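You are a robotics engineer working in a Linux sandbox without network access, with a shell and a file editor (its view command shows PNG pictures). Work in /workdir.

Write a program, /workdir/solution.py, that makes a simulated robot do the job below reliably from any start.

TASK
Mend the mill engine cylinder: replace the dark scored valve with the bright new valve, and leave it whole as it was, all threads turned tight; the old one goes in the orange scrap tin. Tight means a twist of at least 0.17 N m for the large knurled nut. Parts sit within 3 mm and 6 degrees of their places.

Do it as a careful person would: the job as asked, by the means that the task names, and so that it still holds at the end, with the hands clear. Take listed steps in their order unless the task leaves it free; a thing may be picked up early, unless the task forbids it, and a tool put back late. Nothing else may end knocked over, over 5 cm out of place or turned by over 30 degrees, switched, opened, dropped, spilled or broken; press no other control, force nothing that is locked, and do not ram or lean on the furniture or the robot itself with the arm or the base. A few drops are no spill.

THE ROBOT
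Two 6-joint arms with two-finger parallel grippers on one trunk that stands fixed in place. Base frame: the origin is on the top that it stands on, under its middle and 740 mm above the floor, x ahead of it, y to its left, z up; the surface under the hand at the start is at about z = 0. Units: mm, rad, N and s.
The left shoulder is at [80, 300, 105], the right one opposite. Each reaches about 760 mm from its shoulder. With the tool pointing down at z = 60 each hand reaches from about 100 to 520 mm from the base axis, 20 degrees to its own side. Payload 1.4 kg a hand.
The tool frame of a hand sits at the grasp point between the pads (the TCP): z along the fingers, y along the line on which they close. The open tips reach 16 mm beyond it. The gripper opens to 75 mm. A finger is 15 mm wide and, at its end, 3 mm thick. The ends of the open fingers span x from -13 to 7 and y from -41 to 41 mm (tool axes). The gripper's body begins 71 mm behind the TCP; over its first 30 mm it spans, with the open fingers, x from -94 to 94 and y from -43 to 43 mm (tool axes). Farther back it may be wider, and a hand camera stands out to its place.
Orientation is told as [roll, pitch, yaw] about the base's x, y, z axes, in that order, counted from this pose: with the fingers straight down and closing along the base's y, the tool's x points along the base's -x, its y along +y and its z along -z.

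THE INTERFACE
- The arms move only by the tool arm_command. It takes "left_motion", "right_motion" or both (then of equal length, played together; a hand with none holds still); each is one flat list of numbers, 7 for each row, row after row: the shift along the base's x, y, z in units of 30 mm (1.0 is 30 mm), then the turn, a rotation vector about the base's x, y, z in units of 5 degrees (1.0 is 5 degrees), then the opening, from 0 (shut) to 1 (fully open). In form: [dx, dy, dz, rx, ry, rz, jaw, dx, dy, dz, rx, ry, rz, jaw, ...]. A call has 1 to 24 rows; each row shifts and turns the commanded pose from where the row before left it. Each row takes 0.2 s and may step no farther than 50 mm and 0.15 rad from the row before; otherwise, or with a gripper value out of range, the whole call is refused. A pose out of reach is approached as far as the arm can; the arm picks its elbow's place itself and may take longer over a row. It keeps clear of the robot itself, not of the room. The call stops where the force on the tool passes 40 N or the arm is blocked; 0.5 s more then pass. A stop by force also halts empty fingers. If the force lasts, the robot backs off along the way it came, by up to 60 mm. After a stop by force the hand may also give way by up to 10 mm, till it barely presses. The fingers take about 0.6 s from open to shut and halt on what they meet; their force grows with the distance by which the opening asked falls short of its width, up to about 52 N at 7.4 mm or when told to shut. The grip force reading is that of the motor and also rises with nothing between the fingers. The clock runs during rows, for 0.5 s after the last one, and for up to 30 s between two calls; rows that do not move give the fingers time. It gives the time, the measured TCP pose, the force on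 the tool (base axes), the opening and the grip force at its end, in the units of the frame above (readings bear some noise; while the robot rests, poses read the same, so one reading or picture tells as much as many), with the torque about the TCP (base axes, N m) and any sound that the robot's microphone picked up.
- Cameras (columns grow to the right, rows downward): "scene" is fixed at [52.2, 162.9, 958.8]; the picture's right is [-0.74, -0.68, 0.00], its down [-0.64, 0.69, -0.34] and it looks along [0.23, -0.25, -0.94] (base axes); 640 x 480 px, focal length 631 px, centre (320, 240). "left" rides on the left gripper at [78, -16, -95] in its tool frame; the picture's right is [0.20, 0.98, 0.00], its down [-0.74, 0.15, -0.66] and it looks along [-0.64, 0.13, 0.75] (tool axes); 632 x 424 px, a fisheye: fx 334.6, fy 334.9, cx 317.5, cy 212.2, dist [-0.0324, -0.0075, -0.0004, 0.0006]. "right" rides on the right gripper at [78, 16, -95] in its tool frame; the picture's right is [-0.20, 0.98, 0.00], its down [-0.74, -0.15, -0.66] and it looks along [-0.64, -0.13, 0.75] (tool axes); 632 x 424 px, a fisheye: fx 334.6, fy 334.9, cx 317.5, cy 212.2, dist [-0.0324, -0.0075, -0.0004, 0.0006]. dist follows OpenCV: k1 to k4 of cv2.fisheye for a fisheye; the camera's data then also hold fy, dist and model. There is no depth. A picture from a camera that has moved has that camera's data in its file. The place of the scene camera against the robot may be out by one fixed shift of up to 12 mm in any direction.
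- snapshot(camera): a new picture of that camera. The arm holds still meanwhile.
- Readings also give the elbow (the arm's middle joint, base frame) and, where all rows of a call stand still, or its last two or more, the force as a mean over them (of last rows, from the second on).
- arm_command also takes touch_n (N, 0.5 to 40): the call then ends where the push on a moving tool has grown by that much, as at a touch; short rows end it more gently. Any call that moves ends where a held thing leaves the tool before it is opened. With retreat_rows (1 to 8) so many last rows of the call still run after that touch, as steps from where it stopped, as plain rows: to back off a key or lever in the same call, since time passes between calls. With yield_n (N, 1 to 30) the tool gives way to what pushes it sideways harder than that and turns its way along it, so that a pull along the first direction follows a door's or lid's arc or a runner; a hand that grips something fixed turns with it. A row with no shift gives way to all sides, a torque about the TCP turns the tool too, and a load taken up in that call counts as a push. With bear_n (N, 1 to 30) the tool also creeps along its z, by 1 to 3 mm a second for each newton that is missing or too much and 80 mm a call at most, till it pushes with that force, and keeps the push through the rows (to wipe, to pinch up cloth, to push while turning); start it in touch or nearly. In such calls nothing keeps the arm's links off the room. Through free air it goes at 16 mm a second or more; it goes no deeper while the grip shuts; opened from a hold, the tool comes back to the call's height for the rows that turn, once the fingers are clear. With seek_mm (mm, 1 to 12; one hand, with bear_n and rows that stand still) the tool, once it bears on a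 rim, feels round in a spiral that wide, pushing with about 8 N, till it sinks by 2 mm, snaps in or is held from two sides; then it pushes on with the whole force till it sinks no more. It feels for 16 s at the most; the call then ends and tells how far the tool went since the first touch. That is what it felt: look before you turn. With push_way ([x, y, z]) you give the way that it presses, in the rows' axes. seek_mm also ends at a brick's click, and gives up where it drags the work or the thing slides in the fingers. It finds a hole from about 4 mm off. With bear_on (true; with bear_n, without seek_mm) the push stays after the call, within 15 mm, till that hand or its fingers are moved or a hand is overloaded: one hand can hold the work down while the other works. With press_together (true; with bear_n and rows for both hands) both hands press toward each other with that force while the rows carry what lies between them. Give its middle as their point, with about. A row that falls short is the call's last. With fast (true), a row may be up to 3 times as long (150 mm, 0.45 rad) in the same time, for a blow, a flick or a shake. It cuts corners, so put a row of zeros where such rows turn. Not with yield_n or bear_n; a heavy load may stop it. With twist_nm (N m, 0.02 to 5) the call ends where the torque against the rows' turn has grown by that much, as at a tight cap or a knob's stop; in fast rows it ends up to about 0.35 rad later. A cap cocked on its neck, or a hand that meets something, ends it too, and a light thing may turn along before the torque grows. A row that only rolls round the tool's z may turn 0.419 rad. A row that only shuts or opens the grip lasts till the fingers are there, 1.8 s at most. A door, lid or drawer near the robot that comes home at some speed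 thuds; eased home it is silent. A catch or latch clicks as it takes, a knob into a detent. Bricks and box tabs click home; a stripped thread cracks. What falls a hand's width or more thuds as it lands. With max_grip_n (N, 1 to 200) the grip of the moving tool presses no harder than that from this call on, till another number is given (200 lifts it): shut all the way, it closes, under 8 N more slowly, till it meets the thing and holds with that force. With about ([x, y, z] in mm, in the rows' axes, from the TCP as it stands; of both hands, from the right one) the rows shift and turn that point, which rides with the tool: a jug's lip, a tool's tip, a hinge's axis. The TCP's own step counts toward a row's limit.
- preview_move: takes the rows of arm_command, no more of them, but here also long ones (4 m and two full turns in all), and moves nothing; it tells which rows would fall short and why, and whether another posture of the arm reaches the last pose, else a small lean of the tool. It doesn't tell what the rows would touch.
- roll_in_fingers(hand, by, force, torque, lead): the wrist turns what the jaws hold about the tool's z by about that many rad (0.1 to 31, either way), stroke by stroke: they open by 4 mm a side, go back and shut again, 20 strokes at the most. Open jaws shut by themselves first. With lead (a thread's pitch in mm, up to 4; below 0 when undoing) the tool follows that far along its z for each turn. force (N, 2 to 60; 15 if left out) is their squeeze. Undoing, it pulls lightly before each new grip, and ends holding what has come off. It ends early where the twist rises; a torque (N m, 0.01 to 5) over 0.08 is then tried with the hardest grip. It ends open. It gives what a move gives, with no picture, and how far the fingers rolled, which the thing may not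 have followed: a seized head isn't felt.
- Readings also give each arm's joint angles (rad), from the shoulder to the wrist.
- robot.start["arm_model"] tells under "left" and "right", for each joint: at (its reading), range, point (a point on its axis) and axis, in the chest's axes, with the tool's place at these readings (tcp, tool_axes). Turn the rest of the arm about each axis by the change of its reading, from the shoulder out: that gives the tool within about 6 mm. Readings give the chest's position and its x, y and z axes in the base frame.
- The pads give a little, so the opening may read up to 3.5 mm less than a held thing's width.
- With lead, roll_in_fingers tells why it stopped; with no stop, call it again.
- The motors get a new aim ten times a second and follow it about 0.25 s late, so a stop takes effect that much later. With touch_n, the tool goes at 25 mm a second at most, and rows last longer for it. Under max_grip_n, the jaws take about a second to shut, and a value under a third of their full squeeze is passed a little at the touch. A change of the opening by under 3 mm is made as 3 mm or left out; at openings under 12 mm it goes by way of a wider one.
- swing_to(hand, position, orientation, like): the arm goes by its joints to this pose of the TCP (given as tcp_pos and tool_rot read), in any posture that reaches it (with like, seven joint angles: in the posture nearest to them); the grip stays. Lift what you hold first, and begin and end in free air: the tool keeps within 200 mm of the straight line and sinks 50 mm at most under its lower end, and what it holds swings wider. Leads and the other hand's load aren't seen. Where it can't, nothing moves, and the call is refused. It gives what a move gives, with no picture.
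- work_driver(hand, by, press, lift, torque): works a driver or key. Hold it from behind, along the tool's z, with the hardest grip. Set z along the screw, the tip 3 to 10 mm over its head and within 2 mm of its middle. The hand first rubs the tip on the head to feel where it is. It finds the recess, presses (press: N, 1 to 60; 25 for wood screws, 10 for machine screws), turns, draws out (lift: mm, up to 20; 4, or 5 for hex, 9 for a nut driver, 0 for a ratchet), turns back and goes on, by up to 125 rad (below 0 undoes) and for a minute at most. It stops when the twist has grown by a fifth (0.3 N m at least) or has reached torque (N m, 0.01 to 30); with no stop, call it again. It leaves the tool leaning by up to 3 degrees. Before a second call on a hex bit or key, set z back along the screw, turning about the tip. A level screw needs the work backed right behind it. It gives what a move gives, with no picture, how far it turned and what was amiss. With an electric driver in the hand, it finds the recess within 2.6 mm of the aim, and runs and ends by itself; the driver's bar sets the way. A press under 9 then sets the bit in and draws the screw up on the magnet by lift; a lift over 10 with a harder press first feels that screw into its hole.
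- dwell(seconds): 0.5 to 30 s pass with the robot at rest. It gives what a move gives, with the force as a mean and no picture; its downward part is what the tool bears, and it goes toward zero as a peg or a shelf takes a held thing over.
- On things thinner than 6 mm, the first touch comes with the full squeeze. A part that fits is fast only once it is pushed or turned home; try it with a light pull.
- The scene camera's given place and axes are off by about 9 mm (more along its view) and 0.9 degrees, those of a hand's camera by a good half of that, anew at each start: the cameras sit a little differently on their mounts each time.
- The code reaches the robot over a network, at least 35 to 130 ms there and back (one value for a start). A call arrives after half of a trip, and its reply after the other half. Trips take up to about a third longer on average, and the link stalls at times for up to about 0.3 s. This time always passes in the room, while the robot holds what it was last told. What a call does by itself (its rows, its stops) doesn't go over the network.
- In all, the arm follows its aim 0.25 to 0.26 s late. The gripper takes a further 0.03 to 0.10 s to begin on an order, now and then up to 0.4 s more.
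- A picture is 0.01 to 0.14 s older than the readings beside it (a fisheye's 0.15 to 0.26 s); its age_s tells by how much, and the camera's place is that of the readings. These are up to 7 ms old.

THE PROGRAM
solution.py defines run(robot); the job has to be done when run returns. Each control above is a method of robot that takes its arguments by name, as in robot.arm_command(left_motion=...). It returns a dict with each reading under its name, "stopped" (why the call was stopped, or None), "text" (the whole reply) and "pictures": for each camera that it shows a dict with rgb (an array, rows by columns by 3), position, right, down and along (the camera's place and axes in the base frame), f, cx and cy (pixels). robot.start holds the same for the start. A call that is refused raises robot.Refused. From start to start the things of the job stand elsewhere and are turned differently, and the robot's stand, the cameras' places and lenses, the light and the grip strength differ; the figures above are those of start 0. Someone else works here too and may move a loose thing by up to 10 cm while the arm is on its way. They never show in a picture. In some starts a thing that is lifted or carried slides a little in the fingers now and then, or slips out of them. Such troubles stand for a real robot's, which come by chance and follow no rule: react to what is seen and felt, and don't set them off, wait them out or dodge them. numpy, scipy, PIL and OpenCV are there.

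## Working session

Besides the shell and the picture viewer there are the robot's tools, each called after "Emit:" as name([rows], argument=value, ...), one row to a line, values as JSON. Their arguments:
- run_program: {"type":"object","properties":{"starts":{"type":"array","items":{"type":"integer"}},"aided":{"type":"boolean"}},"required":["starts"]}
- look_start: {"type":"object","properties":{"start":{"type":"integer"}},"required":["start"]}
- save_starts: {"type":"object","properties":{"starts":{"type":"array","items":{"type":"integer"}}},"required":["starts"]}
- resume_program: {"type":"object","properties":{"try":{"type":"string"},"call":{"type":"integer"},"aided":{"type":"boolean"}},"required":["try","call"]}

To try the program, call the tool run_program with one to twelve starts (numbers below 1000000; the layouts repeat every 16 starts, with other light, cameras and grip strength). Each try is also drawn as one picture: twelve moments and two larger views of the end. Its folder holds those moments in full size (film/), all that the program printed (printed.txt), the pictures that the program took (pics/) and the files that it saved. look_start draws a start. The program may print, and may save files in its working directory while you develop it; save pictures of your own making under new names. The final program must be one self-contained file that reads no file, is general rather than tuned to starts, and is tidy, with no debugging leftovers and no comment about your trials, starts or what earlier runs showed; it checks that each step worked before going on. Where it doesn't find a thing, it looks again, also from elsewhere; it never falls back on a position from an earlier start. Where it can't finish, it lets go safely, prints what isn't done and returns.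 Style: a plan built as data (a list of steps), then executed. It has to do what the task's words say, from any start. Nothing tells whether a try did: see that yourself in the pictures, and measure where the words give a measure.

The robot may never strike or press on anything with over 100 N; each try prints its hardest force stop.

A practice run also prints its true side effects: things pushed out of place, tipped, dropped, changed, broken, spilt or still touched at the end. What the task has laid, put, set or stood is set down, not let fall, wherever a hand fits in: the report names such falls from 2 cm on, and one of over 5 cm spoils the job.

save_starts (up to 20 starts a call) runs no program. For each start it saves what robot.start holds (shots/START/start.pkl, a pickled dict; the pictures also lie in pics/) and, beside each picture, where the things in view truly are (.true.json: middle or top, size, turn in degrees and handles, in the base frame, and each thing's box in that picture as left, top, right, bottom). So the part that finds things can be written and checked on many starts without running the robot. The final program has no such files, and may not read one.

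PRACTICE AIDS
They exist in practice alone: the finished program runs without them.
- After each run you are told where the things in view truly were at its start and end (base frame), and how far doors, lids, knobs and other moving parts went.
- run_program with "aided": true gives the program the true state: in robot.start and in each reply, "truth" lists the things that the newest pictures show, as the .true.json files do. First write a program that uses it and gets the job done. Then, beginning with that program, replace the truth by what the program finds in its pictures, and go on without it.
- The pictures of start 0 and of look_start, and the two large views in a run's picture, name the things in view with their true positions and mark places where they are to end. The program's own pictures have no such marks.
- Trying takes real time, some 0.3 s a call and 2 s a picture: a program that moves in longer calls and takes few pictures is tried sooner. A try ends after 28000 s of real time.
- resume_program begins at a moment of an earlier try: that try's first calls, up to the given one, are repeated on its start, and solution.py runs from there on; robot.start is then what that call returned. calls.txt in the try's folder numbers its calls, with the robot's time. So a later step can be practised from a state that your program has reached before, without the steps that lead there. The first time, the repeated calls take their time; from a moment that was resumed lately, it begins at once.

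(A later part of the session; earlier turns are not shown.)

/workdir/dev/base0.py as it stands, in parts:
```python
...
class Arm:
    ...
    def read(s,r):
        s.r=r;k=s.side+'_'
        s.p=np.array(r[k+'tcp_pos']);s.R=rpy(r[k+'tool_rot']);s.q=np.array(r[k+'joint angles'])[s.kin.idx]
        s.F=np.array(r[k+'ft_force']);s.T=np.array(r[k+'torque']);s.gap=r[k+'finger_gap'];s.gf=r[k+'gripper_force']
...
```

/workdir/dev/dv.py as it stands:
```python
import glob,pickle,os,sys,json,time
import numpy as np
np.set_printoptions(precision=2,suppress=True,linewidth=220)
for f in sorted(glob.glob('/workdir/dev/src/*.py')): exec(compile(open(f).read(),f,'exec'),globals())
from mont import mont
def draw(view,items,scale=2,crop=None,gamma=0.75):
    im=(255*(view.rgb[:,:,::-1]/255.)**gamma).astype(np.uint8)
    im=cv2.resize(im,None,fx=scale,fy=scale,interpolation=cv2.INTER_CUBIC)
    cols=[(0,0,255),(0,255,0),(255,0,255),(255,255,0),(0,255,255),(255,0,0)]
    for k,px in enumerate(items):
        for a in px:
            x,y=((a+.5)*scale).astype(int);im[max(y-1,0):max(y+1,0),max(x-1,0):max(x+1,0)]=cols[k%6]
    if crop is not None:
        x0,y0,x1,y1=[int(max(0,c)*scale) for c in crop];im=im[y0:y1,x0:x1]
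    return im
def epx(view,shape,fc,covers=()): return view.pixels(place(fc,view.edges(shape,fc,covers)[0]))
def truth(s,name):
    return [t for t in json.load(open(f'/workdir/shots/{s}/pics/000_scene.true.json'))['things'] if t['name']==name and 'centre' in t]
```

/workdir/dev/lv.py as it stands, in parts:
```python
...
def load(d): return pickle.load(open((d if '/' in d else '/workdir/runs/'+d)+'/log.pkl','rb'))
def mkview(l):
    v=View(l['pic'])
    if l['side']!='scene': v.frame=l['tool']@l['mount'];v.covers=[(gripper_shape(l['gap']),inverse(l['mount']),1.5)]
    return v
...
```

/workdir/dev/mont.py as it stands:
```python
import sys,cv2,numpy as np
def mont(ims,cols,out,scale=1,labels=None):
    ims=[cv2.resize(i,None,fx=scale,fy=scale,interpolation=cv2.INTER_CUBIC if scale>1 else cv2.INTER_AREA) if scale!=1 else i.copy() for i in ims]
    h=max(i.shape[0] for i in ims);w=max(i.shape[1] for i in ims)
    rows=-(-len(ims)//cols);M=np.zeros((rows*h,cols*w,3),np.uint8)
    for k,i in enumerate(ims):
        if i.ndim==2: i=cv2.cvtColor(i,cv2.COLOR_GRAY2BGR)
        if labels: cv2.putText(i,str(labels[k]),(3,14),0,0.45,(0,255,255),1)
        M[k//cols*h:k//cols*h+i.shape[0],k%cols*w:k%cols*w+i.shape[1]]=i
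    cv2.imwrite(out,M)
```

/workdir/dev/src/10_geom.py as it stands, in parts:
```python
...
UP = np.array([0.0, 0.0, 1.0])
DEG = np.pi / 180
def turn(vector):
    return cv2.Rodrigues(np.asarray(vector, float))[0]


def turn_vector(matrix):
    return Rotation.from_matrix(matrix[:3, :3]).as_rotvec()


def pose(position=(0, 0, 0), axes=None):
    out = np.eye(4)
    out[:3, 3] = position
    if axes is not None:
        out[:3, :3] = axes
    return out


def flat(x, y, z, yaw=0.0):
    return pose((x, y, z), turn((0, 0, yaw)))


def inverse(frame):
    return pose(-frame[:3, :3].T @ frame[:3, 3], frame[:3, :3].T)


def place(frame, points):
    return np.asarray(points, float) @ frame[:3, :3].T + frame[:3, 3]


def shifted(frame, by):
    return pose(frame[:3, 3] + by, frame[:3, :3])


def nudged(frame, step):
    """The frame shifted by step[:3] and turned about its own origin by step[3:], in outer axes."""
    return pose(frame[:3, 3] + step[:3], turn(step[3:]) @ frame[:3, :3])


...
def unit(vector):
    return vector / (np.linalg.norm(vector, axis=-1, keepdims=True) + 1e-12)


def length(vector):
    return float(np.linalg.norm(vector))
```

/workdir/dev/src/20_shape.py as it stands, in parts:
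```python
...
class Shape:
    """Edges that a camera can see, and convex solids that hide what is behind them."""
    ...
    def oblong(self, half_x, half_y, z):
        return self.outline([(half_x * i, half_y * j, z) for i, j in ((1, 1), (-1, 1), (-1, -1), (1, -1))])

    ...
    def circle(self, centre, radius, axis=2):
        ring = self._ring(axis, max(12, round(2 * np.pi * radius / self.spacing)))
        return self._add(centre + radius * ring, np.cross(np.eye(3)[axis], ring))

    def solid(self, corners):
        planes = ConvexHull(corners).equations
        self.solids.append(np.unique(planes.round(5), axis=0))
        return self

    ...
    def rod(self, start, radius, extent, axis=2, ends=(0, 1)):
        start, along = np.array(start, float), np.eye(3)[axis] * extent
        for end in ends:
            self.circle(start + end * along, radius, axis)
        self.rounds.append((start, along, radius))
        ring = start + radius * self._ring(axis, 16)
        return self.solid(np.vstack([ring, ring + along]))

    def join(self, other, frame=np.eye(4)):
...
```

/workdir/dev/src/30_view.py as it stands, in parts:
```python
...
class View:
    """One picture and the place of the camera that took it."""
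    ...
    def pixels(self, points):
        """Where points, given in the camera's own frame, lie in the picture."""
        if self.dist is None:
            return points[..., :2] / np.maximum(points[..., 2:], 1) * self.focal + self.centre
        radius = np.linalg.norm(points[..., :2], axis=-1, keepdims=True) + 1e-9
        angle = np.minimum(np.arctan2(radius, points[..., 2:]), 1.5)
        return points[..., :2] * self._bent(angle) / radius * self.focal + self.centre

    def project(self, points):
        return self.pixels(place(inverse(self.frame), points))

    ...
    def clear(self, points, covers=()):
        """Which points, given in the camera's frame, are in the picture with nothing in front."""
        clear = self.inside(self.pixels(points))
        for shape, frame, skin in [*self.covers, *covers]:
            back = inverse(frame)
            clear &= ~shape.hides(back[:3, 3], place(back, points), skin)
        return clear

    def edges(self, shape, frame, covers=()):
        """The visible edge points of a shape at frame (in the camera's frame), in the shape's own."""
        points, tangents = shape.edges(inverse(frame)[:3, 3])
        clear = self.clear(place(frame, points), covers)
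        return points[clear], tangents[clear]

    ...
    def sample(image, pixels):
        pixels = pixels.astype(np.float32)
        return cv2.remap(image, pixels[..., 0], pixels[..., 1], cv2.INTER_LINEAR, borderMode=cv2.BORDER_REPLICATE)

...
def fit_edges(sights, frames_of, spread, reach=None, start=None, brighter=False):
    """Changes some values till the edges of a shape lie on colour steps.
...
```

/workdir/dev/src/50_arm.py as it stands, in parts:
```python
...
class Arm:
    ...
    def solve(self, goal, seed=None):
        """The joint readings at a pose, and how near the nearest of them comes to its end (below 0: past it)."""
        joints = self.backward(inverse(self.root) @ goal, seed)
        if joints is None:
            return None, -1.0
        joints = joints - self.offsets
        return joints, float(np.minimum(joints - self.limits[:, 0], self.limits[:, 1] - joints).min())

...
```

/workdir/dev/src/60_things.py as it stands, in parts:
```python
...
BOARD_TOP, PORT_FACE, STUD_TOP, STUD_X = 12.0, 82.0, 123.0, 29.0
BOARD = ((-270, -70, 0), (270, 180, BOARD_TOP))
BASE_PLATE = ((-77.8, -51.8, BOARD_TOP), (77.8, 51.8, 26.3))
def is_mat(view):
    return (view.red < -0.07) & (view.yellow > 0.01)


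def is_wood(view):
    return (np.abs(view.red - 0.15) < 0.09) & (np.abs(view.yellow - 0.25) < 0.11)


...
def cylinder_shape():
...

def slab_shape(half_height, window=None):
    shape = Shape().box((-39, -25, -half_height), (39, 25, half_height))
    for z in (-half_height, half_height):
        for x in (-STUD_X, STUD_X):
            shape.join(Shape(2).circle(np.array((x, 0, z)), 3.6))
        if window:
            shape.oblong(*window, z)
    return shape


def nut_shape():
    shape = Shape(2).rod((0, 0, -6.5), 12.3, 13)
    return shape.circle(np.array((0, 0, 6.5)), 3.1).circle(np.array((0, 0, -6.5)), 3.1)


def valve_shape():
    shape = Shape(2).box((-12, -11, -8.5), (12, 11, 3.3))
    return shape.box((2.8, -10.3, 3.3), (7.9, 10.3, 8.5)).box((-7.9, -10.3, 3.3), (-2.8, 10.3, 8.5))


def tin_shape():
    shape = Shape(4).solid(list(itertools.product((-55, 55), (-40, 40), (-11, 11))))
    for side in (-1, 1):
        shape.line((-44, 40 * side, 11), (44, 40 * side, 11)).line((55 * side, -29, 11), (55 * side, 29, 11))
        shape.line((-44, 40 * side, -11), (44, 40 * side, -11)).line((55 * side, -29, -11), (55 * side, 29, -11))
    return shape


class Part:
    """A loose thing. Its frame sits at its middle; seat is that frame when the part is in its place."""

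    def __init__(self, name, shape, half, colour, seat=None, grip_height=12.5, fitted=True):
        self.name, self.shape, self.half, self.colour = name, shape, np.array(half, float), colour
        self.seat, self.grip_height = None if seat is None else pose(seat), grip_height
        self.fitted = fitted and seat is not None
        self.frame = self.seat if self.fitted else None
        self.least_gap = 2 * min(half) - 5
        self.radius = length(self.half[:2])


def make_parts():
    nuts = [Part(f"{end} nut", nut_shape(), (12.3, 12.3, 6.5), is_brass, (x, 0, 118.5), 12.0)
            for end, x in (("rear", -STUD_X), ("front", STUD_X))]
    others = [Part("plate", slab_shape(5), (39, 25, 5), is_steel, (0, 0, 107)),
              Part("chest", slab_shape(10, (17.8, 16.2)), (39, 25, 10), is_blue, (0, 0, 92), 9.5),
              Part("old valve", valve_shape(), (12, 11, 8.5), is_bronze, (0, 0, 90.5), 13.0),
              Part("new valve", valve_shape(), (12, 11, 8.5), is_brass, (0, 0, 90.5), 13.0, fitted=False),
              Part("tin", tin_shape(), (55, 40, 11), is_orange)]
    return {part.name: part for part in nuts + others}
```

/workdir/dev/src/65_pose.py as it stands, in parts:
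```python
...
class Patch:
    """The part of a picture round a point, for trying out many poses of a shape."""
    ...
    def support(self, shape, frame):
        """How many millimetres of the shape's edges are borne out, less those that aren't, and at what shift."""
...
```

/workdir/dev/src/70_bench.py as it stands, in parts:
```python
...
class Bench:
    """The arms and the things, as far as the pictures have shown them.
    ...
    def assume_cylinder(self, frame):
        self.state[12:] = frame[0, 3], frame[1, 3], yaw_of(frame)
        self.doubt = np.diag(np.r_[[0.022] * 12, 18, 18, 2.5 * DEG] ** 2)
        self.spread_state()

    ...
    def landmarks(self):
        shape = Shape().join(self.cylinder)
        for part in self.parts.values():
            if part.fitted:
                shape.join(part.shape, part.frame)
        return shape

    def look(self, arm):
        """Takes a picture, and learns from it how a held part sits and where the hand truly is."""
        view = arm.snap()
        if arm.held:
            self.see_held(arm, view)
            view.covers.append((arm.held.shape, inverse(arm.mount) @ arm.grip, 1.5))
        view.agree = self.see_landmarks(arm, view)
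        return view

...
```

View /tmp/a.png

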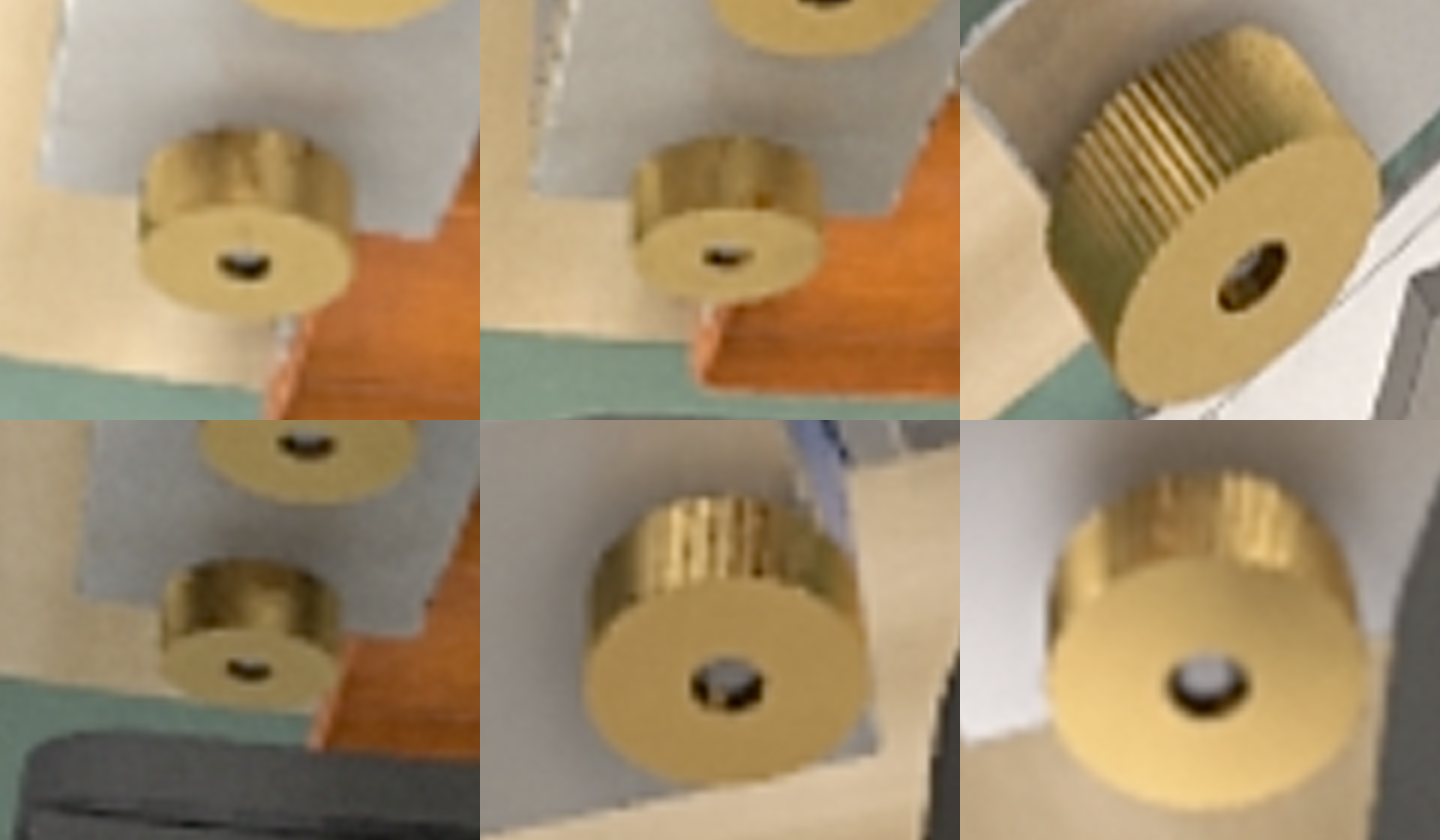

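```bash
cd /workdir/dev; python - <<'E'
s=open('src/60_things.py').read()
s=s.replace('''    shape = Shape(2).rod((0, 0, -6.5), 12.3, 13)
    return shape.circle(np.array((0, 0, 6.5)), 3.1).circle(np.array((0, 0, -6.5)), 3.1)''','''    shape = Shape(2).rod((0, 0, -4.8), 12.28, 11.3)
    return shape.circle(np.array((0, 0, 6.5)), 3.2).circle(np.array((0, 0, -4.8)), 3.2)''')
open('src/60_things.py','w').write(s)
E
cat > /tmp/v.py <<'E'
import sys;sys.path.insert(0,'/workdir/dev')
from lv import *
Wi=inverse(flat(290,75,0,-np.pi/2));ims=[]
L=load('009_start2');print([(l['n'],l['gap']) for l in L])
for l in L:
    if l['n'] in (184,186,188,190,193,195):
        v=mkview(l);v.frame=Wi@v.frame;c=v.project(np.array([0,0,88])).astype(int);print(l['n'],v.frame[:3,3])
        ims.append(draw(v,[],4,(c[0]-64,c[1]-55,c[0]+64,c[1]+55)))
mont(ims,3,'/tmp/a.png')
E
python /tmp/v.py
```

```text
[(2, 23.4), (8, 23.4), (11, 41.3), (13, 41.3), (16, 41.3), (21, 41.3), (79, 23.8), (87, 23.8), (90, 41.7), (92, 41.7), (96, 69.8), (98, 69.8), (101, 69.8), (108, 49.5), (114, 49.5), (120, 49.5), (123, 49.5), (125, 49.5), (127, 49.5), (133, 49.5), (136, 69.4), (138, 69.4), (140, 69.4), (143, 69.4), (145, 69.4), (149, 69.4), (152, 49.9), (156, 49.9), (161, 49.9), (164, 49.9), (167, 49.9), (169, 49.9), (174, 49.9), (177, 69.8), (179, 69.8), (181, 69.8), (184, 69.8), (186, 69.8), (188, 69.8), (190, 69.8), (193, 41.7), (195, 41.7)]
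184 [ 36.09 -71.73 246.23]
186 [-26.65 -73.45 246.73]
188 [-77.23 -10.01 246.22]
190 [-60.69  54.32 245.81]
193 [-77.89  -9.19 222.12]
195 [-77.23  -9.66 206.75]
```

View /tmp/a.png

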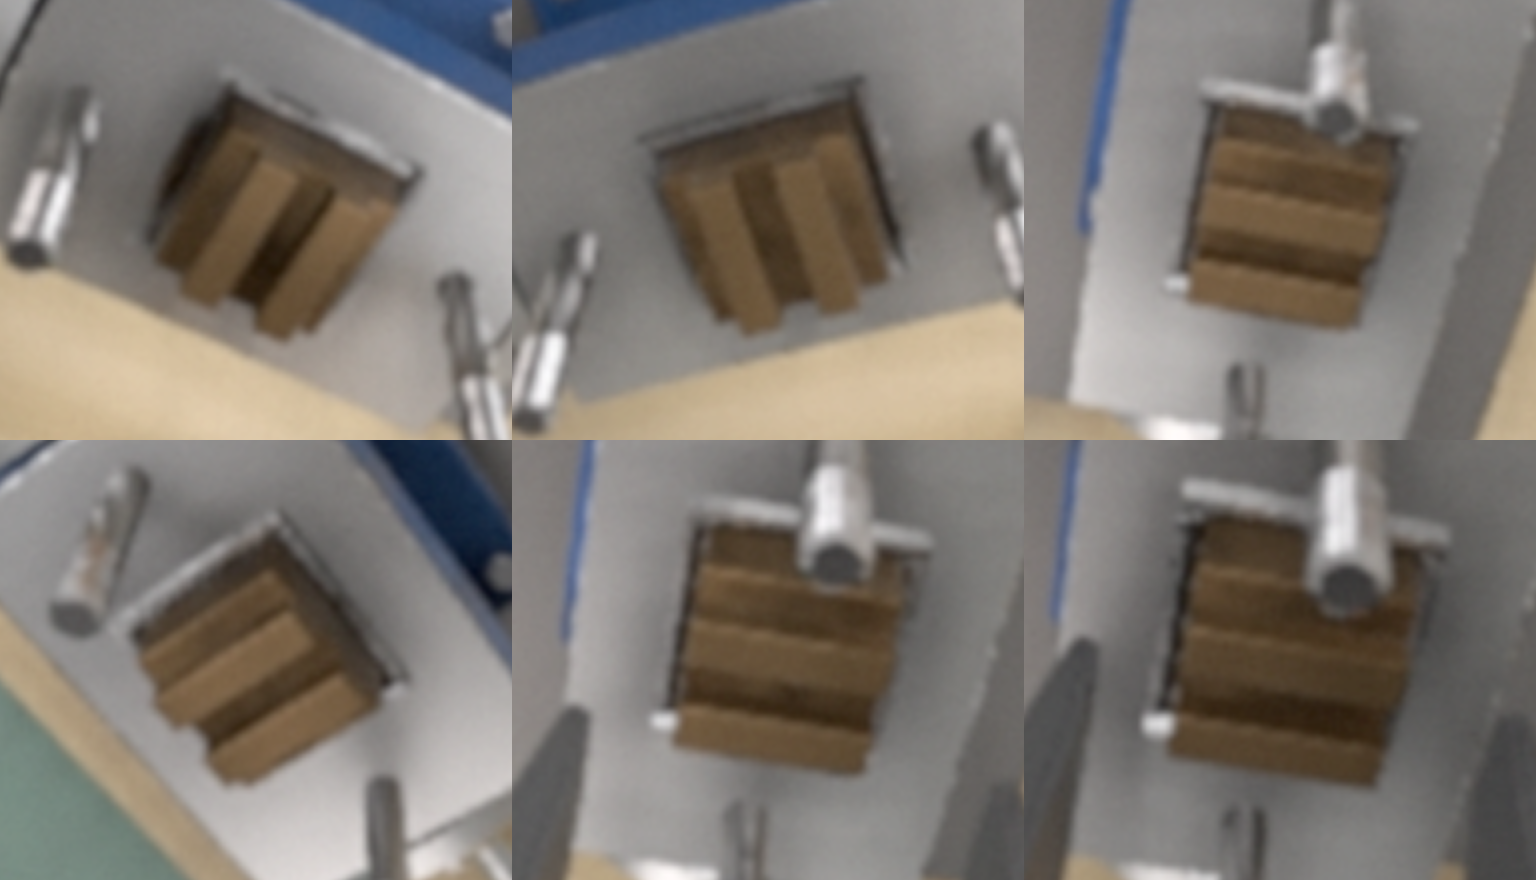

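```bash
cd /workdir/dev; cat > c9.py <<'E'
from lv import *
Wi=inverse(flat(290,75,0,-np.pi/2));ims=[];P=make_parts()
L=load('009_start2')
for l in L:
    n=l['n']
    if n in (108,114,120,152,156,161):
        name='plate' if n<140 else 'chest';v=mkview(l);v.frame=Wi@v.frame;m=l['mount']
        t=[t for t in l['truth'] if t['name'].endswith(name)][0]
        T=Wi@flat(*t['centre'],t['yaw']*DEG);g=inverse(v.frame@inverse(m))@T
        sh=cylinder_shape()
        for k in (('chest',) if n<140 else ('old valve',)): sh.join(P[k].shape,P[k].frame)
        cov=[(P[name].shape,inverse(m)@g,2)]
        f=fit_edges([(v,lambda fr:v.edges(sh,fr,cov))],lambda x:[inverse(nudged(v.frame,x))],[2,2,2,.5*DEG,.5*DEG,.5*DEG])
        v.frame=nudged(v.frame,f.values);g=inverse(v.frame@inverse(m))@T
        f2=fit_edges([(v,functools.partial(v.edges,P[name].shape))],lambda x:[inverse(m)@nudged(g,x)],[3,1,3,1*DEG,3*DEG,1*DEG])
        print(n,'%.2f'%f.agree,t['tilt'],'true',g[:3,3],'fit change',f2.values*[1,1,1,57,57,57],f2.agree)
        if n in (108,114,152,156): ims.append(draw(v,[epx(v,sh,inverse(v.frame),cov),epx(v,P[name].shape,inverse(m)@nudged(g,f2.values))],2.4,(160,60,480,340)))
mont(ims,2,'/tmp/a.png')
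E
python c9.py
```

```text
108 0.64 0 true [ 1.04  0.52 12.04] fit change [-1.11  0.13  3.03 -0.03 -1.98  0.67] 0.625095755255516
114 0.66 0 true [ 1.01  0.58 12.02] fit change [-0.32 -0.43  1.83 -0.68 -1.01  0.05] 0.6691279737939632
120 0.62 0 true [ 1.12  0.52 12.06] fit change [-0.54 -0.24  1.98 -0.31 -1.11  0.09] 0.6930654529301974
152 0.66 0 true [0.68 0.22 8.44] fit change [-0.84 -0.05  0.78 -0.56  0.06 -0.23] 0.7074265240112877
156 0.66 0 true [0.41 0.42 8.2 ] fit change [-0.25 -0.26  1.   -0.17  0.18 -0.12] 0.7631699953060971
161 0.66 0 true [0.3  0.52 8.67] fit change [-0.17 -0.38  0.6  -0.11  0.04 -0.03] 0.7615536203435331
```

View /tmp/a.png

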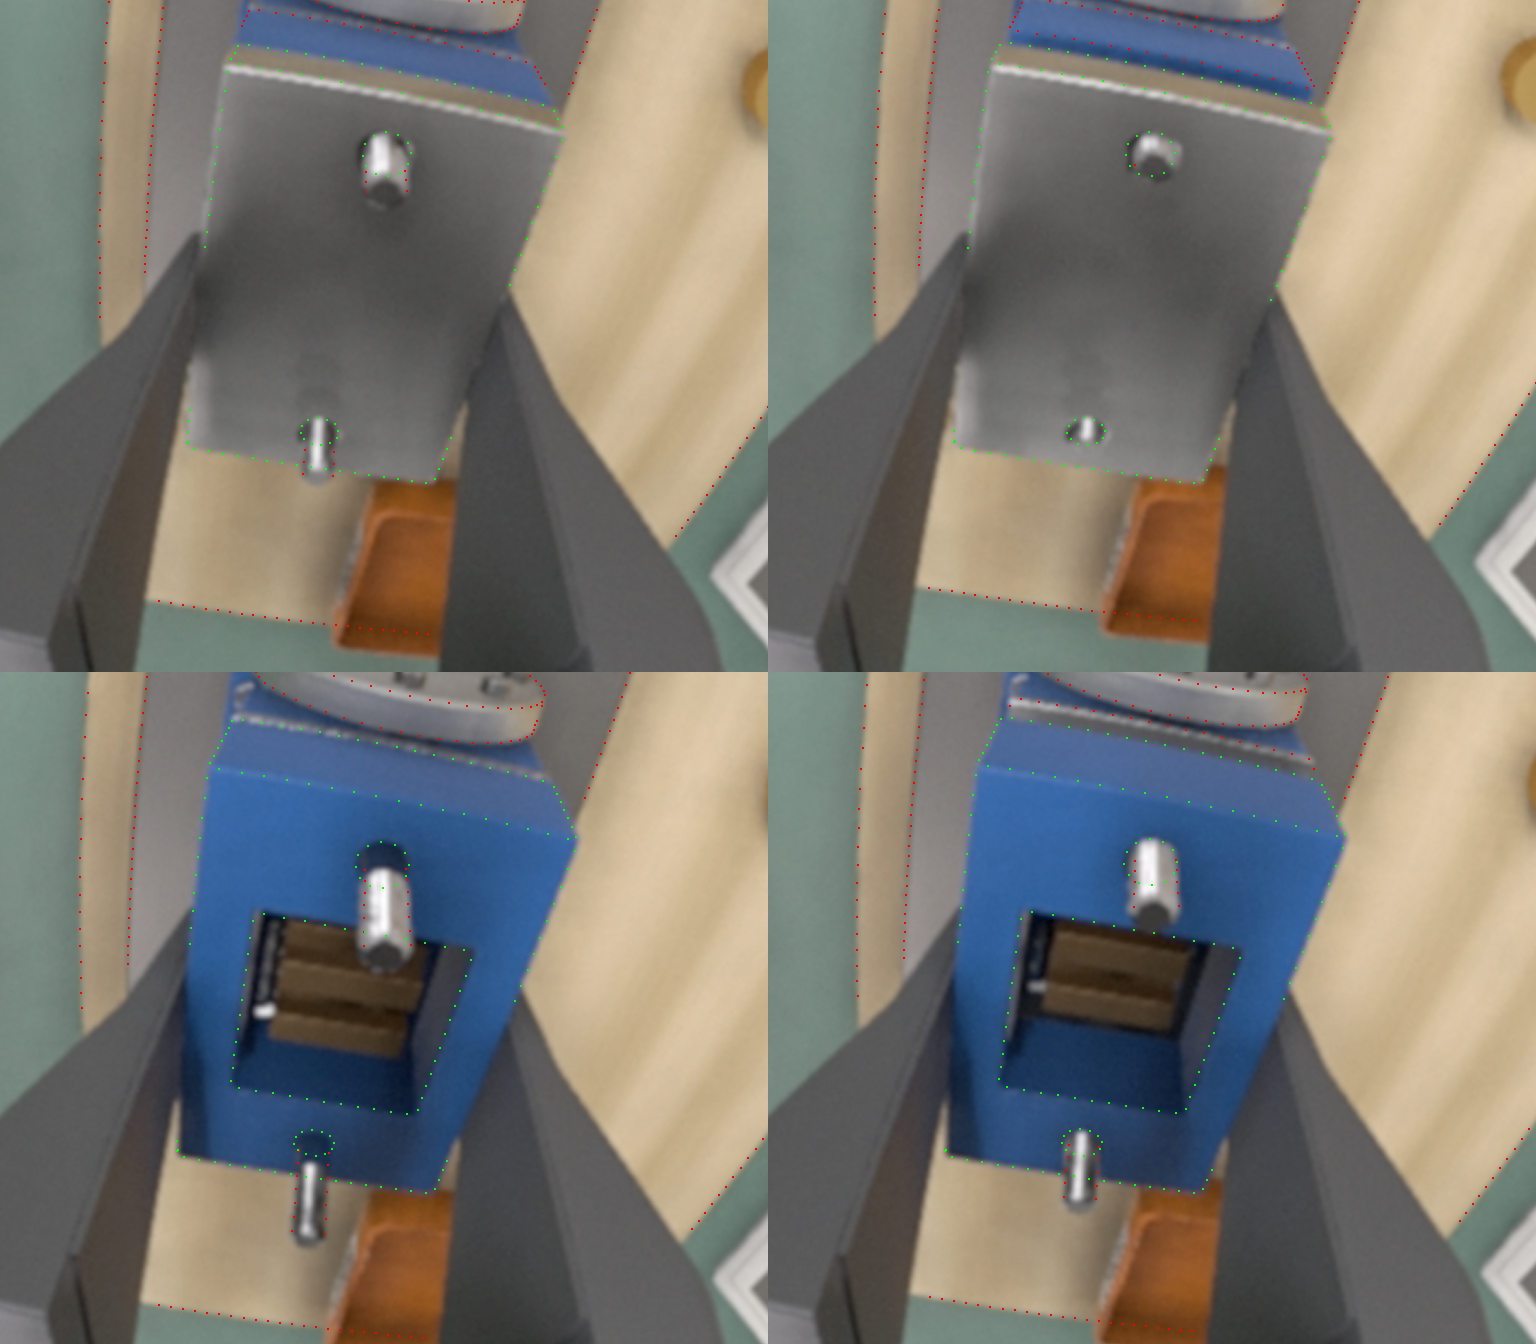

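```bash
cd /workdir/dev; cat > c10.py <<'E'
from lv import *
Wi=inverse(flat(290,75,0,-np.pi/2));ims=[];P=make_parts()
L=load('009_start2');D=[]
for l in L:
    n=l['n']
    if n in (108,114,120,123):
        name='plate';v=mkview(l);v.frame=Wi@v.frame;m=l['mount']
        t=[t for t in l['truth'] if t['name'].endswith(name)][0]
        T=Wi@flat(*t['centre'],t['yaw']*DEG);g=inverse(v.frame@inverse(m))@T
        if n<123:
            sh=cylinder_shape().join(P['chest'].shape,P['chest'].frame)
            cov=[(P[name].shape,inverse(m)@g,2)]
            f=fit_edges([(v,lambda fr:v.edges(sh,fr,cov))],lambda x:[inverse(nudged(v.frame,x))],[2,2,2,.5*DEG,.5*DEG,.5*DEG])
            v.frame=nudged(v.frame,f.values);g0=inverse(v.frame@inverse(m))@T
        D.append((v,m,g0))
def mk(c,rh,both):
    s=Shape();pts=[]
    for side in (-1,1):
        for i,z in ((c,5),(0,5-c)):
            if both or i==0: s.oblong(39-i,25-i,z*side)
            pts+=list(itertools.product((i-39,39-i),(i-25,25-i),(z*side,)))
        for x in (-29,29): s.join(Shape(2).circle(np.array((x,0,5*side)),rh))
    return s.solid(pts)
for c,both in itertools.product((0.01,0.4,0.6,0.8,1.0,1.3),(1,0)):
    sh=mk(c,3.6,both);o=[]
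    for v,m,g in D:
        f2=fit_edges([(v,functools.partial(v.edges,sh))],lambda x:[inverse(m)@nudged(g,x)],[3,1,3,1*DEG,3*DEG,1*DEG])
        o.append(np.r_[f2.values*[1,1,1,57,57,57],f2.agree])
    print(c,both,np.mean(o,0),np.std(o,0))
E
python c10.py
```

```text
0.01 1 [-0.76 -0.07  2.46 -0.15 -1.5   0.29  0.72] [0.34 0.25 0.54 0.43 0.44 0.23 0.01]
0.01 0 [-0.62 -0.18  2.21 -0.26 -1.31  0.23  0.69] [0.3  0.21 0.48 0.26 0.39 0.25 0.02]
0.4 1 [-0.2  -0.14  1.5  -0.27 -1.3   0.4   0.64] [0.35 0.26 0.6  0.27 0.56 0.24 0.01]
0.4 0 [-0.04 -0.46  0.98 -0.45 -0.69  0.08  0.71] [0.1  0.05 0.16 0.1  0.14 0.16 0.02]
0.6 1 [ 0.65 -0.68 -0.38 -0.76  0.28 -0.07  0.64] [0.1  0.04 0.13 0.11 0.12 0.18 0.01]
0.6 0 [ 0.19 -0.55  0.5  -0.48 -0.46  0.02  0.71] [0.11 0.05 0.22 0.1  0.2  0.19 0.02]
0.8 1 [ 0.92 -0.65 -0.92 -0.63  0.51 -0.02  0.64] [0.28 0.17 0.46 0.16 0.38 0.26 0.01]
0.8 0 [ 0.46 -0.67 -0.07 -0.52 -0.18 -0.03  0.69] [0.17 0.09 0.36 0.12 0.32 0.24 0.01]
1.0 1 [ 0.73 -0.31 -0.62 -0.27  0.    0.24  0.61] [0.07 0.06 0.07 0.05 0.11 0.15 0.  ]
1.0 0 [ 0.61 -0.74 -0.46 -0.51 -0.05 -0.02  0.66] [0.2  0.1  0.41 0.07 0.38 0.25 0.01]
1.3 1 [ 1.15 -0.26 -1.21 -0.34 -0.16  0.31  0.52] [0.08 0.13 0.03 0.1  0.03 0.24 0.01]
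1.3 0 [ 0.94 -0.62 -0.47 -0.38 -1.05  0.15  0.6 ] [1.15 0.09 0.31 0.25 1.18 0.33 0.01]
```

```bash
cd /workdir/dev; python - <<'E'
s=open('src/60_things.py').read()
a=s.index("def slab_shape");b=s.index("def nut_shape")
s=s[:a]+'''def slab_shape(half_height, chamfer=0.0, window=None):
    shape, corners = Shape(), []
    for side in (-1, 1):
        for inset, z in ((chamfer, half_height), (0, half_height - chamfer)):
            corners += itertools.product((inset - 39, 39 - inset), (inset - 25, 25 - inset), (z * side,))
        shape.oblong(39, 25, (half_height - chamfer) * side)
        for x in (-STUD_X, STUD_X):
            shape.join(Shape(2).circle(np.array((x, 0, half_height * side)), 3.6))
        if window:
            shape.oblong(*window, half_height * side)
    return shape.solid(corners)


'''+s[b:]
a=s.index("class Part:")
s=s[:a]+'''class Part:
    """A loose thing. Its frame sits at its middle; seat is that frame when the part is in its place.

    It looks the same after each of turns equal turns about its z. ups are the axes that may point up as it lies.
    grip_depth is how far beyond the TCP its middle is held, and mouth the height at which it meets its guide.
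    """

    def __init__(self, name, shape, half, colour, ups, seat=None, grip_depth=12.5, mouth=None, turns=2):
        self.name, self.shape, self.half, self.colour = name, shape, np.array(half, float), colour
        self.ups, self.turns, self.grip_depth, self.mouth = np.array(ups, float), turns, grip_depth, mouth
        self.seat = self.frame = None if seat is None else pose(seat)
        self.fitted = seat is not None
        self.radius = length(self.half[:2]) if turns == 2 else half[0]

    def copies(self, frame):
        return [frame @ flat(0, 0, 0, 2 * np.pi * k / self.turns) for k in range(self.turns)]

    def extent(self, direction):
        """How far the part reaches from its middle along a direction in its own frame."""
        if self.turns == 2:
            return float(np.abs(direction) @ self.half)
        return float(length(direction[:2]) * self.radius + abs(direction[2]) * self.half[2])


def make_parts():
    x, y, z = np.eye(3)
    parts = [Part(f"{end} nut", nut_shape(), (12.3, 12.3, 6.5), is_brass, (z, x), (stud, 0, 118.5), 12.0, 129.5, 12)
             for end, stud in (("rear", -STUD_X), ("front", STUD_X))]
    parts += [Part("plate", slab_shape(5, 0.5), (39, 25, 5), is_steel, (z,), (0, 0, 107), 12.5, 128.0),
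              Part("chest", slab_shape(10, window=(17.8, 16.2)), (39, 25, 10), is_blue, (z, y), (0, 0, 92), 9.5, 133.0),
              Part("tin", tin_shape(), (55, 40, 11), is_orange, (z,))]
    parts += [Part(name, valve_shape(), (12, 11, 8.5), colour, (z, -z, x, y), (0, 0, 90.5), 12.5, 93.5)
              for name, colour in (("old valve", is_bronze), ("new valve", is_brass))]
    parts[-1].frame, parts[-1].fitted = None, False
    return {part.name: part for part in parts}
'''
open('src/60_things.py','w').write(s)
E
cat > src/75_find.py <<'E'


# ---------------------------------------------------------------- finding loose parts


def ground(bench, points):
    """The height of the surface under points."""
    top = max([PORT_FACE] + [part.seat[2, 3] + part.half[2] for part in bench.parts.values()
                             if part.fitted and part.radius > 40])
    height = np.zeros(np.shape(points)[:-1])
    for low, high in (BOARD, BASE_PLATE, ((-39, -25), (39, 25, top))):
        height[np.all((points[..., :2] > low[:2]) & (points[..., :2] < high[:2]), axis=-1)] = high[2]
    return height


def spots(bench, view, part):
    """Places at which a picture shows a blob of the part's colour and size, as (score, position), best first."""
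    cell = 2.5
    points = np.stack(np.meshgrid(np.arange(-480, 480, cell), np.arange(-400, 195, cell), [0], indexing="ij"), -1)[:, :, 0]
    points[..., 2] = ground(bench, points) + part.half[2]
    local = place(inverse(view.frame), points)
    likeness = np.where(is_mat(view) | is_wood(view), 0, 0.3) + 0.7 * part.colour(view)
    likeness = view.sample(likeness.astype(np.float32), view.pixels(local))
    some = likeness > 0
    likeness[some] *= view.clear(local[some], bench.covers(view, part, 2.5))
    inner, outer = (cv2.GaussianBlur(likeness, (0, 0), k * part.radius / cell) for k in (0.45, 1.2))
    score = 2 * (inner - outer)
    peaks = (score > 0.12) & (score >= cv2.dilate(score, np.ones((int(3 * part.radius / cell),) * 2)))
    return sorted(zip(score[peaks], points[peaks]), key=lambda spot: -spot[0])
E
python - <<'E'
s=open('/workdir/dev/src/70_bench.py').read()
s=s.replace('''    def look(self, arm):''','''    def covers(self, view, part, skin):
        """What may stand in front of a part in a picture."""
        back = inverse(view.frame)
        return [(self.cylinder, back, skin)] + [(other.shape, back @ other.frame, skin) for other in self.parts.values()
                                                if other.frame is not None and other is not part and other.name != "tin"
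                                                and all(other is not arm.held for arm in self.arms)]

    def overview(self):
        """A picture of the fixed camera, with its place set right by the board and the cylinder."""
        view = View(self.robot.snapshot(camera="scene")["pictures"]["scene"])
        told = self.arms[0].root @ view.frame
        fit = fit_edges([(view, functools.partial(view.edges, self.landmarks()))],
                        lambda values: [inverse(nudged(told, values))], [10] * 3 + [0.8 * DEG] * 3)
        view.frame = nudged(told, fit.values) if fit.agree > 0.25 else told
        view.agree = fit.agree
        return view

    def look(self, arm):''')
open('/workdir/dev/src/70_bench.py','w').write(s)
E
cat > t4.py <<'E'
from dv import *
class R:
    def __init__(s,st): s.start=st
    def snapshot(s,camera): return s.start
for s in sorted(int(os.path.basename(d)) for d in glob.glob('/workdir/shots/*')):
    st=pickle.load(open(f'/workdir/shots/{s}/start.pkl','rb'));B=Bench(R(st))
    allt=[t for f in glob.glob(f'/workdir/shots/{s}/pics/*.true.json') for t in json.load(open(f))['things'] if 'centre' in t]
    g=lambda n:next((np.array(t['centre']) for t in allt if t['name']==n),None)
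    c=g('blue valve chest');B.assume_cylinder(flat(c[0]+3,c[1]-4,0,-np.pi/2+.005));Wi=inverse(flat(c[0],c[1],0,-np.pi/2))
    t0=time.time();v=B.overview();o=[s,'%.2f'%v.agree]
    for k,n in (('new valve','bright new valve'),('tin','orange scrap tin')):
        S=spots(B,v,B.parts[k]);t=g(n)
        o+=['|',len(S)]+['%.2f(%s)'%(a,'%.0f'%length(p[:2]-place(Wi,t)[:2]) if t is not None else '?') for a,p in S[:4]]
    print(*o,'%.1fs'%(time.time()-t0))
E
python t4.py
```

```text
0 0.74 | 30 1.20(1) 0.32(254) 0.31(451) 0.28(174) | 7 1.11(4) 0.30(358) 0.28(523) 0.27(488) 0.6s
1 0.62 | 36 1.17(2) 0.85(627) 0.77(703) 0.72(641) | 7 1.11(4) 0.32(421) 0.28(314) 0.27(512) 0.5s
2 0.76 | 50 1.04(2) 0.50(569) 0.34(327) 0.31(446) | 11 1.11(4) 0.28(301) 0.27(581) 0.26(308) 0.5s
3 0.72 | 34 1.17(2) 0.74(425) 0.70(478) 0.48(438) | 6 1.00(8) 0.27(382) 0.23(591) 0.20(653) 0.6s
4 0.72 | 44 1.11(4) 0.74(566) 0.71(611) 0.52(577) | 6 0.68(28) 0.25(375) 0.25(185) 0.25(556) 0.6s
5 0.69 | 33 1.00(2) 0.33(381) 0.30(147) 0.27(218) | 5 1.12(6) 0.28(379) 0.28(385) 0.25(348) 0.5s
6 0.68 | 33 1.18(3) 0.72(547) 0.69(579) 0.50(649) | 5 0.72(25) 0.26(389) 0.25(598) 0.23(655) 0.6s
7 0.73 | 28 1.19(2) 0.34(437) 0.29(95) 0.27(228) | 5 1.13(4) 0.29(385) 0.26(366) 0.26(476) 0.5s
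8 0.65 | 29 1.18(0) 0.32(453) 0.29(68) 0.27(134) | 5 1.13(4) 0.28(384) 0.28(379) 0.26(382) 0.5s
9 0.70 | 43 1.03(1) 0.78(507) 0.55(556) 0.55(615) | 9 1.11(2) 0.30(488) 0.27(370) 0.27(397) 0.5s
10 0.76 | 41 1.05(5) 0.43(108) 0.29(365) 0.28(156) | 5 0.55(38) 0.26(398) 0.21(290) 0.20(243) 0.6s
11 0.73 | 30 1.09(4) 0.72(595) 0.71(569) 0.51(664) | 6 0.85(23) 0.32(321) 0.31(545) 0.26(475) 0.5s
12 0.77 | 42 0.88(6) 0.71(594) 0.71(567) 0.51(638) | 8 1.09(2) 0.26(394) 0.26(564) 0.24(704) 0.5s
13 0.67 | 42 1.14(2) 0.72(517) 0.71(533) 0.51(514) | 6 0.53(32) 0.27(391) 0.25(588) 0.21(680) 0.6s
14 0.72 | 40 1.07(2) 0.73(630) 0.63(662) 0.51(729) | 7 1.07(4) 0.26(357) 0.25(497) 0.25(195) 0.6s
15 0.70 | 46 1.08(1) 0.79(576) 0.71(624) 0.56(686) | 10 1.10(4) 0.29(412) 0.28(684) 0.25(372) 0.5s
16 0.75 | 42 1.16(1) 0.78(662) 0.75(649) 0.31(176) | 7 1.08(2) 0.29(279) 0.29(675) 0.28(573) 0.5s
21 0.73 | 38 1.15(3) 0.78(603) 0.71(641) 0.51(610) | 6 0.97(10) 0.28(386) 0.26(580) 0.21(660) 0.5s
23 0.77 | 25 1.20(2) 0.30(230) 0.28(95) 0.28(140) | 5 1.13(6) 0.28(375) 0.27(399) 0.19(239) 0.5s
25 0.69 | 31 0.91(7) 0.77(501) 0.65(543) 0.52(506) | 4 1.08(3) 0.27(348) 0.27(488) 0.23(608) 0.6s
37 0.66 | 39 1.08(3) 0.76(602) 0.61(634) 0.50(711) | 6 1.01(4) 0.27(393) 0.26(577) 0.23(647) 0.5s
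39 0.65 | 39 1.21(2) 0.74(529) 0.71(578) 0.50(541) | 6 0.27(389) 0.26(585) 0.25(104) 0.22(665) 0.6s
1005 0.72 | 34 1.18(2) 0.72(515) 0.64(533) 0.52(516) | 6 1.05(4) 0.26(575) 0.24(548) 0.23(663) 0.6s
500007 0.59 | 45 1.13(2) 0.79(526) 0.69(578) 0.50(538) | 8 0.41(34) 0.23(160) 0.23(632) 0.23(391) 0.6s
```

```bash
cd /workdir/dev; cat >> src/75_find.py <<'E'


def resting_axes(part, leaning):
    """The ways in which a part may lie: flat on a face, or else leaning on something."""
    leans = [np.eye(3)] if not leaning else [turn(tilt * DEG * np.array([np.cos(way), np.sin(way), 0]))
                                             for tilt in (20, 36) for way in np.arange(8) * np.pi / 4]
    for up in part.ups:
        upright = turn(np.cross(up, UP) * np.pi / 2) if up[2] == 0 else np.diag([1, up[2], up[2]])
        for yaw in np.arange(0, 360 / part.turns if up[2] else 360, 15 if leaning else 7.5):
            yield from (lean @ turn((0, 0, yaw * DEG)) @ upright for lean in leans)


def nearest_to_rays(views, points, guess):
    """The point nearest to the rays from the cameras through these points, held weakly to a guess."""
    matrix, pull = 0.02 * np.eye(3), 0.02 * guess
    for view, point in zip(views, points):
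        ray = unit(point - view.frame[:3, 3])
        across = np.eye(3) - np.outer(ray, ray)
        matrix, pull = matrix + across, pull + across @ point
    return np.linalg.solve(matrix, pull)


def colour_share(view, part, frame):
    """How much of the part's picture at this frame has its colour, and how much shows the bare table."""
    grid = np.array(list(itertools.product(np.linspace(-0.65, 0.65, 7), repeat=3))) * part.half
    points = place(inverse(view.frame) @ frame, grid)
    pixels = view.pixels(points[view.clear(points)]).round().astype(int)
    if len(pixels) < 20:
        return 0.0, 1.0
    own = part.colour(view)[pixels[:, 1], pixels[:, 0]]
    return own.mean(), ((is_mat(view) | is_wood(view))[pixels[:, 1], pixels[:, 0]] & ~own).mean()


def fit_part(bench, views, part, frame, shift, tilt):
    """Lays a part's edges on those in the views. The cameras of all but the last may be a little out of place."""
    def frames_of(values):
        slips = [*values[6:].reshape(-1, 3), np.zeros(3)]
        return [inverse(shifted(view.frame, slip)) @ nudged(frame, values[:6]) for view, slip in zip(views, slips)]

    sights = [(view, functools.partial(view.edges, part.shape, covers=bench.covers(view, part, 0.5))) for view in views]
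    yaw = 0.01 if part.turns > 2 and abs(frame[2, 2]) > 0.9 else 4
    fit = fit_edges(sights, frames_of, [shift, shift, 0.7 * shift, tilt * DEG, tilt * DEG, yaw * DEG]
                    + [1.0] * (3 * len(views) - 3))
    return nudged(frame, fit.values[:6]), fit


def work_out_pose(bench, views, part, positions):
    """How a part lies that shows near these positions in these views, and how well that is borne out."""
    patches = [Patch(view, position, part.radius, 4 + 0.3 * part.radius, 1.5) for view, position in zip(views, positions)]
    results = []
    for leaning in (False, True):
        guesses = []
        for axes in resting_axes(part, leaning):
            scores, shifts = zip(*[patch.support(part.shape, pose(position, axes))
                                   for patch, position in zip(patches, positions)])
            guesses.append((sum(scores), axes, np.add(positions, shifts)))
        tried = []
        for _, axes, points in sorted(guesses, key=lambda guess: -guess[0]):
            if len(tried) < 6 and all(length(turn_vector(copy[:3, :3].T @ other)) > 20 * DEG
                                      for other in tried for copy in part.copies(pose(axes=axes))):
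                tried.append(axes)
                rest = np.r_[points[-1, :2], ground(bench, points[-1]) + part.extent(axes[2])]
                frame, fit = fit_part(bench, views, part, pose(nearest_to_rays(views, points, rest), axes), 2,
                                      8 if leaning else 0.7)
                results.append(((fit.agree - 0.3) * fit.count * (0.9 if leaning else 1), fit.agree, frame))
        _, agree, frame = max(results, key=lambda result: result[0])
        print([(round(a), round(b,2), (c[2,:3]).round(1).tolist()) for a,b,c in sorted(results,key=lambda r:-r[0])[:4]])
    return frame, agree
E
cat > t5.py <<'E'
from lv import *
st=pickle.load(open('/workdir/shots/5/start.pkl','rb'))
class R: start=st
B=Bench(R);part=B.parts['new valve'];ims=[]
for s in (5,7,9,13):
    L=load(f'010_start{s}');Wi=inverse(flat(290,75,0,-np.pi/2))
    t=[t for l in L for t in (l['truth'] or []) if t['name']=='bright new valve'][-1];p=place(Wi,t['centre']);print(s,p,t['yaw'],t['tilt'])
    V=[]
    for l in L:
        if 'parts' not in l: continue
        v=mkview(l);d=length(v.frame[:3,3]-p);S=spots(B,v,part)
        if v.clear(place(inverse(v.frame),p[None]))[0]: print('  ',l['n'],l['side'],'d %.0f'%d,(v.frame[:3,3]-p).round(),'%.2f'%(l.get('agree',0)),['%.2f(%.0f)'%(a,length(q[:2]-p[:2])) for a,q in S[:3]])
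E
python t5.py
```

```text
5 [193. -93.  11.] 110.0 90
   12 left d 324 [-224.   20.  233.] 0.00 ['1.08(639)', '0.74(4)', '0.31(287)']
   14 left d 348 [-234.  116.  230.] 0.00 ['1.16(7)', '0.29(188)', '0.28(210)']
   16 left d 186 [-75. -40. 165.] 0.00 ['1.07(5)', '0.25(334)', '0.23(140)']
   18 left d 157 [-71. -40. 135.] 0.00 ['1.08(5)', '0.23(135)', '0.22(232)']
   20 left d 155 [ 33. -67. 136.] 0.00 ['1.19(4)', '0.70(611)', '0.70(606)']
   23 left d 153 [-43.  57. 135.] 0.00 ['1.20(6)', '0.30(167)', '0.19(237)']
   34 right d 271 [129.  84. 223.] 0.00 ['0.73(8)', '0.32(148)', '0.31(147)']
   36 right d 195 [ 48. -52. 181.] 0.00 ['1.11(3)', '0.31(149)', '0.28(184)']
   38 right d 154 [ 51. -53. 136.] 0.00 ['1.18(4)', '0.33(142)', '0.28(322)']
   40 right d 158 [ 64.  48. 137.] 0.00 ['1.08(5)', '0.91(605)', '0.61(280)']
   43 right d 157 [-50. -56. 137.] 0.00 ['1.14(4)', '0.30(140)', '0.29(138)']
7 [ 119. -109.    9.] 11.0 180
   16 left d 202 [-66. -45. 185.] 0.00 ['1.21(2)', '0.40(124)', '0.30(156)']
   18 left d 164 [-69. -46. 141.] 0.00 ['1.21(2)', '0.29(123)', '0.27(133)']
   20 left d 162 [-51.  63. 140.] 0.00 ['1.21(5)', '0.41(281)', '0.25(143)']
   31 right d 323 [200. 104. 231.] 0.00 ['0.87(9)', '0.30(111)', '0.27(162)']
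   33 right d 198 [ 68. -44. 181.] 0.00 ['1.19(2)', '0.30(184)', '0.28(99)']
   35 right d 162 [ 51.  64. 140.] 0.00 ['1.23(4)', '0.61(519)', '0.61(517)']
   38 right d 166 [-41. -75. 142.] 0.00 ['1.21(4)', '0.45(151)', '0.43(124)']
9 [ 94. -82.  15.] -138.0 31
   12 left d 259 [-122.    4.  229.] 0.00 ['1.10(541)', '0.89(6)', '0.30(196)']
   16 left d 198 [-60. -48. 183.] 0.00 ['1.12(4)', '0.31(139)', '0.29(93)']
   18 left d 154 [-58. -47. 135.] 0.00 ['1.09(4)', '0.31(86)', '0.30(117)']
   28 right d 330 [242.  34. 222.] 0.00 ['1.00(3)', '0.33(237)', '0.30(260)']
   30 right d 205 [ 68. -59. 184.] 0.00 ['0.41(11)', '0.31(182)', '0.28(59)']
   32 right d 162 [ 62.  55. 139.] 0.00 ['1.15(3)', '0.86(513)', '0.75(125)']
13 [106.   3.  21.] 78.0 0
   10 left d 402 [-324.  -25.  235.] 0.00 ['0.47(96)', '0.31(108)', '0.28(71)']
   12 left d 284 [-148.  -82.  228.] 0.00 ['1.16(3)', '0.94(533)', '0.31(171)']
   14 left d 278 [-151.   31.  231.] 0.00 ['0.92(4)', '0.29(316)', '0.29(59)']
   16 left d 200 [-66. -62. 178.] 0.00 ['1.19(1)', '0.32(106)', '0.32(52)']
   18 left d 164 [-57. -57. 143.] 0.00 ['1.19(1)', '0.31(54)', '0.29(56)']
   28 right d 302 [213. -20. 214.] 0.00 ['1.10(4)', '0.33(276)', '0.29(155)']
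```

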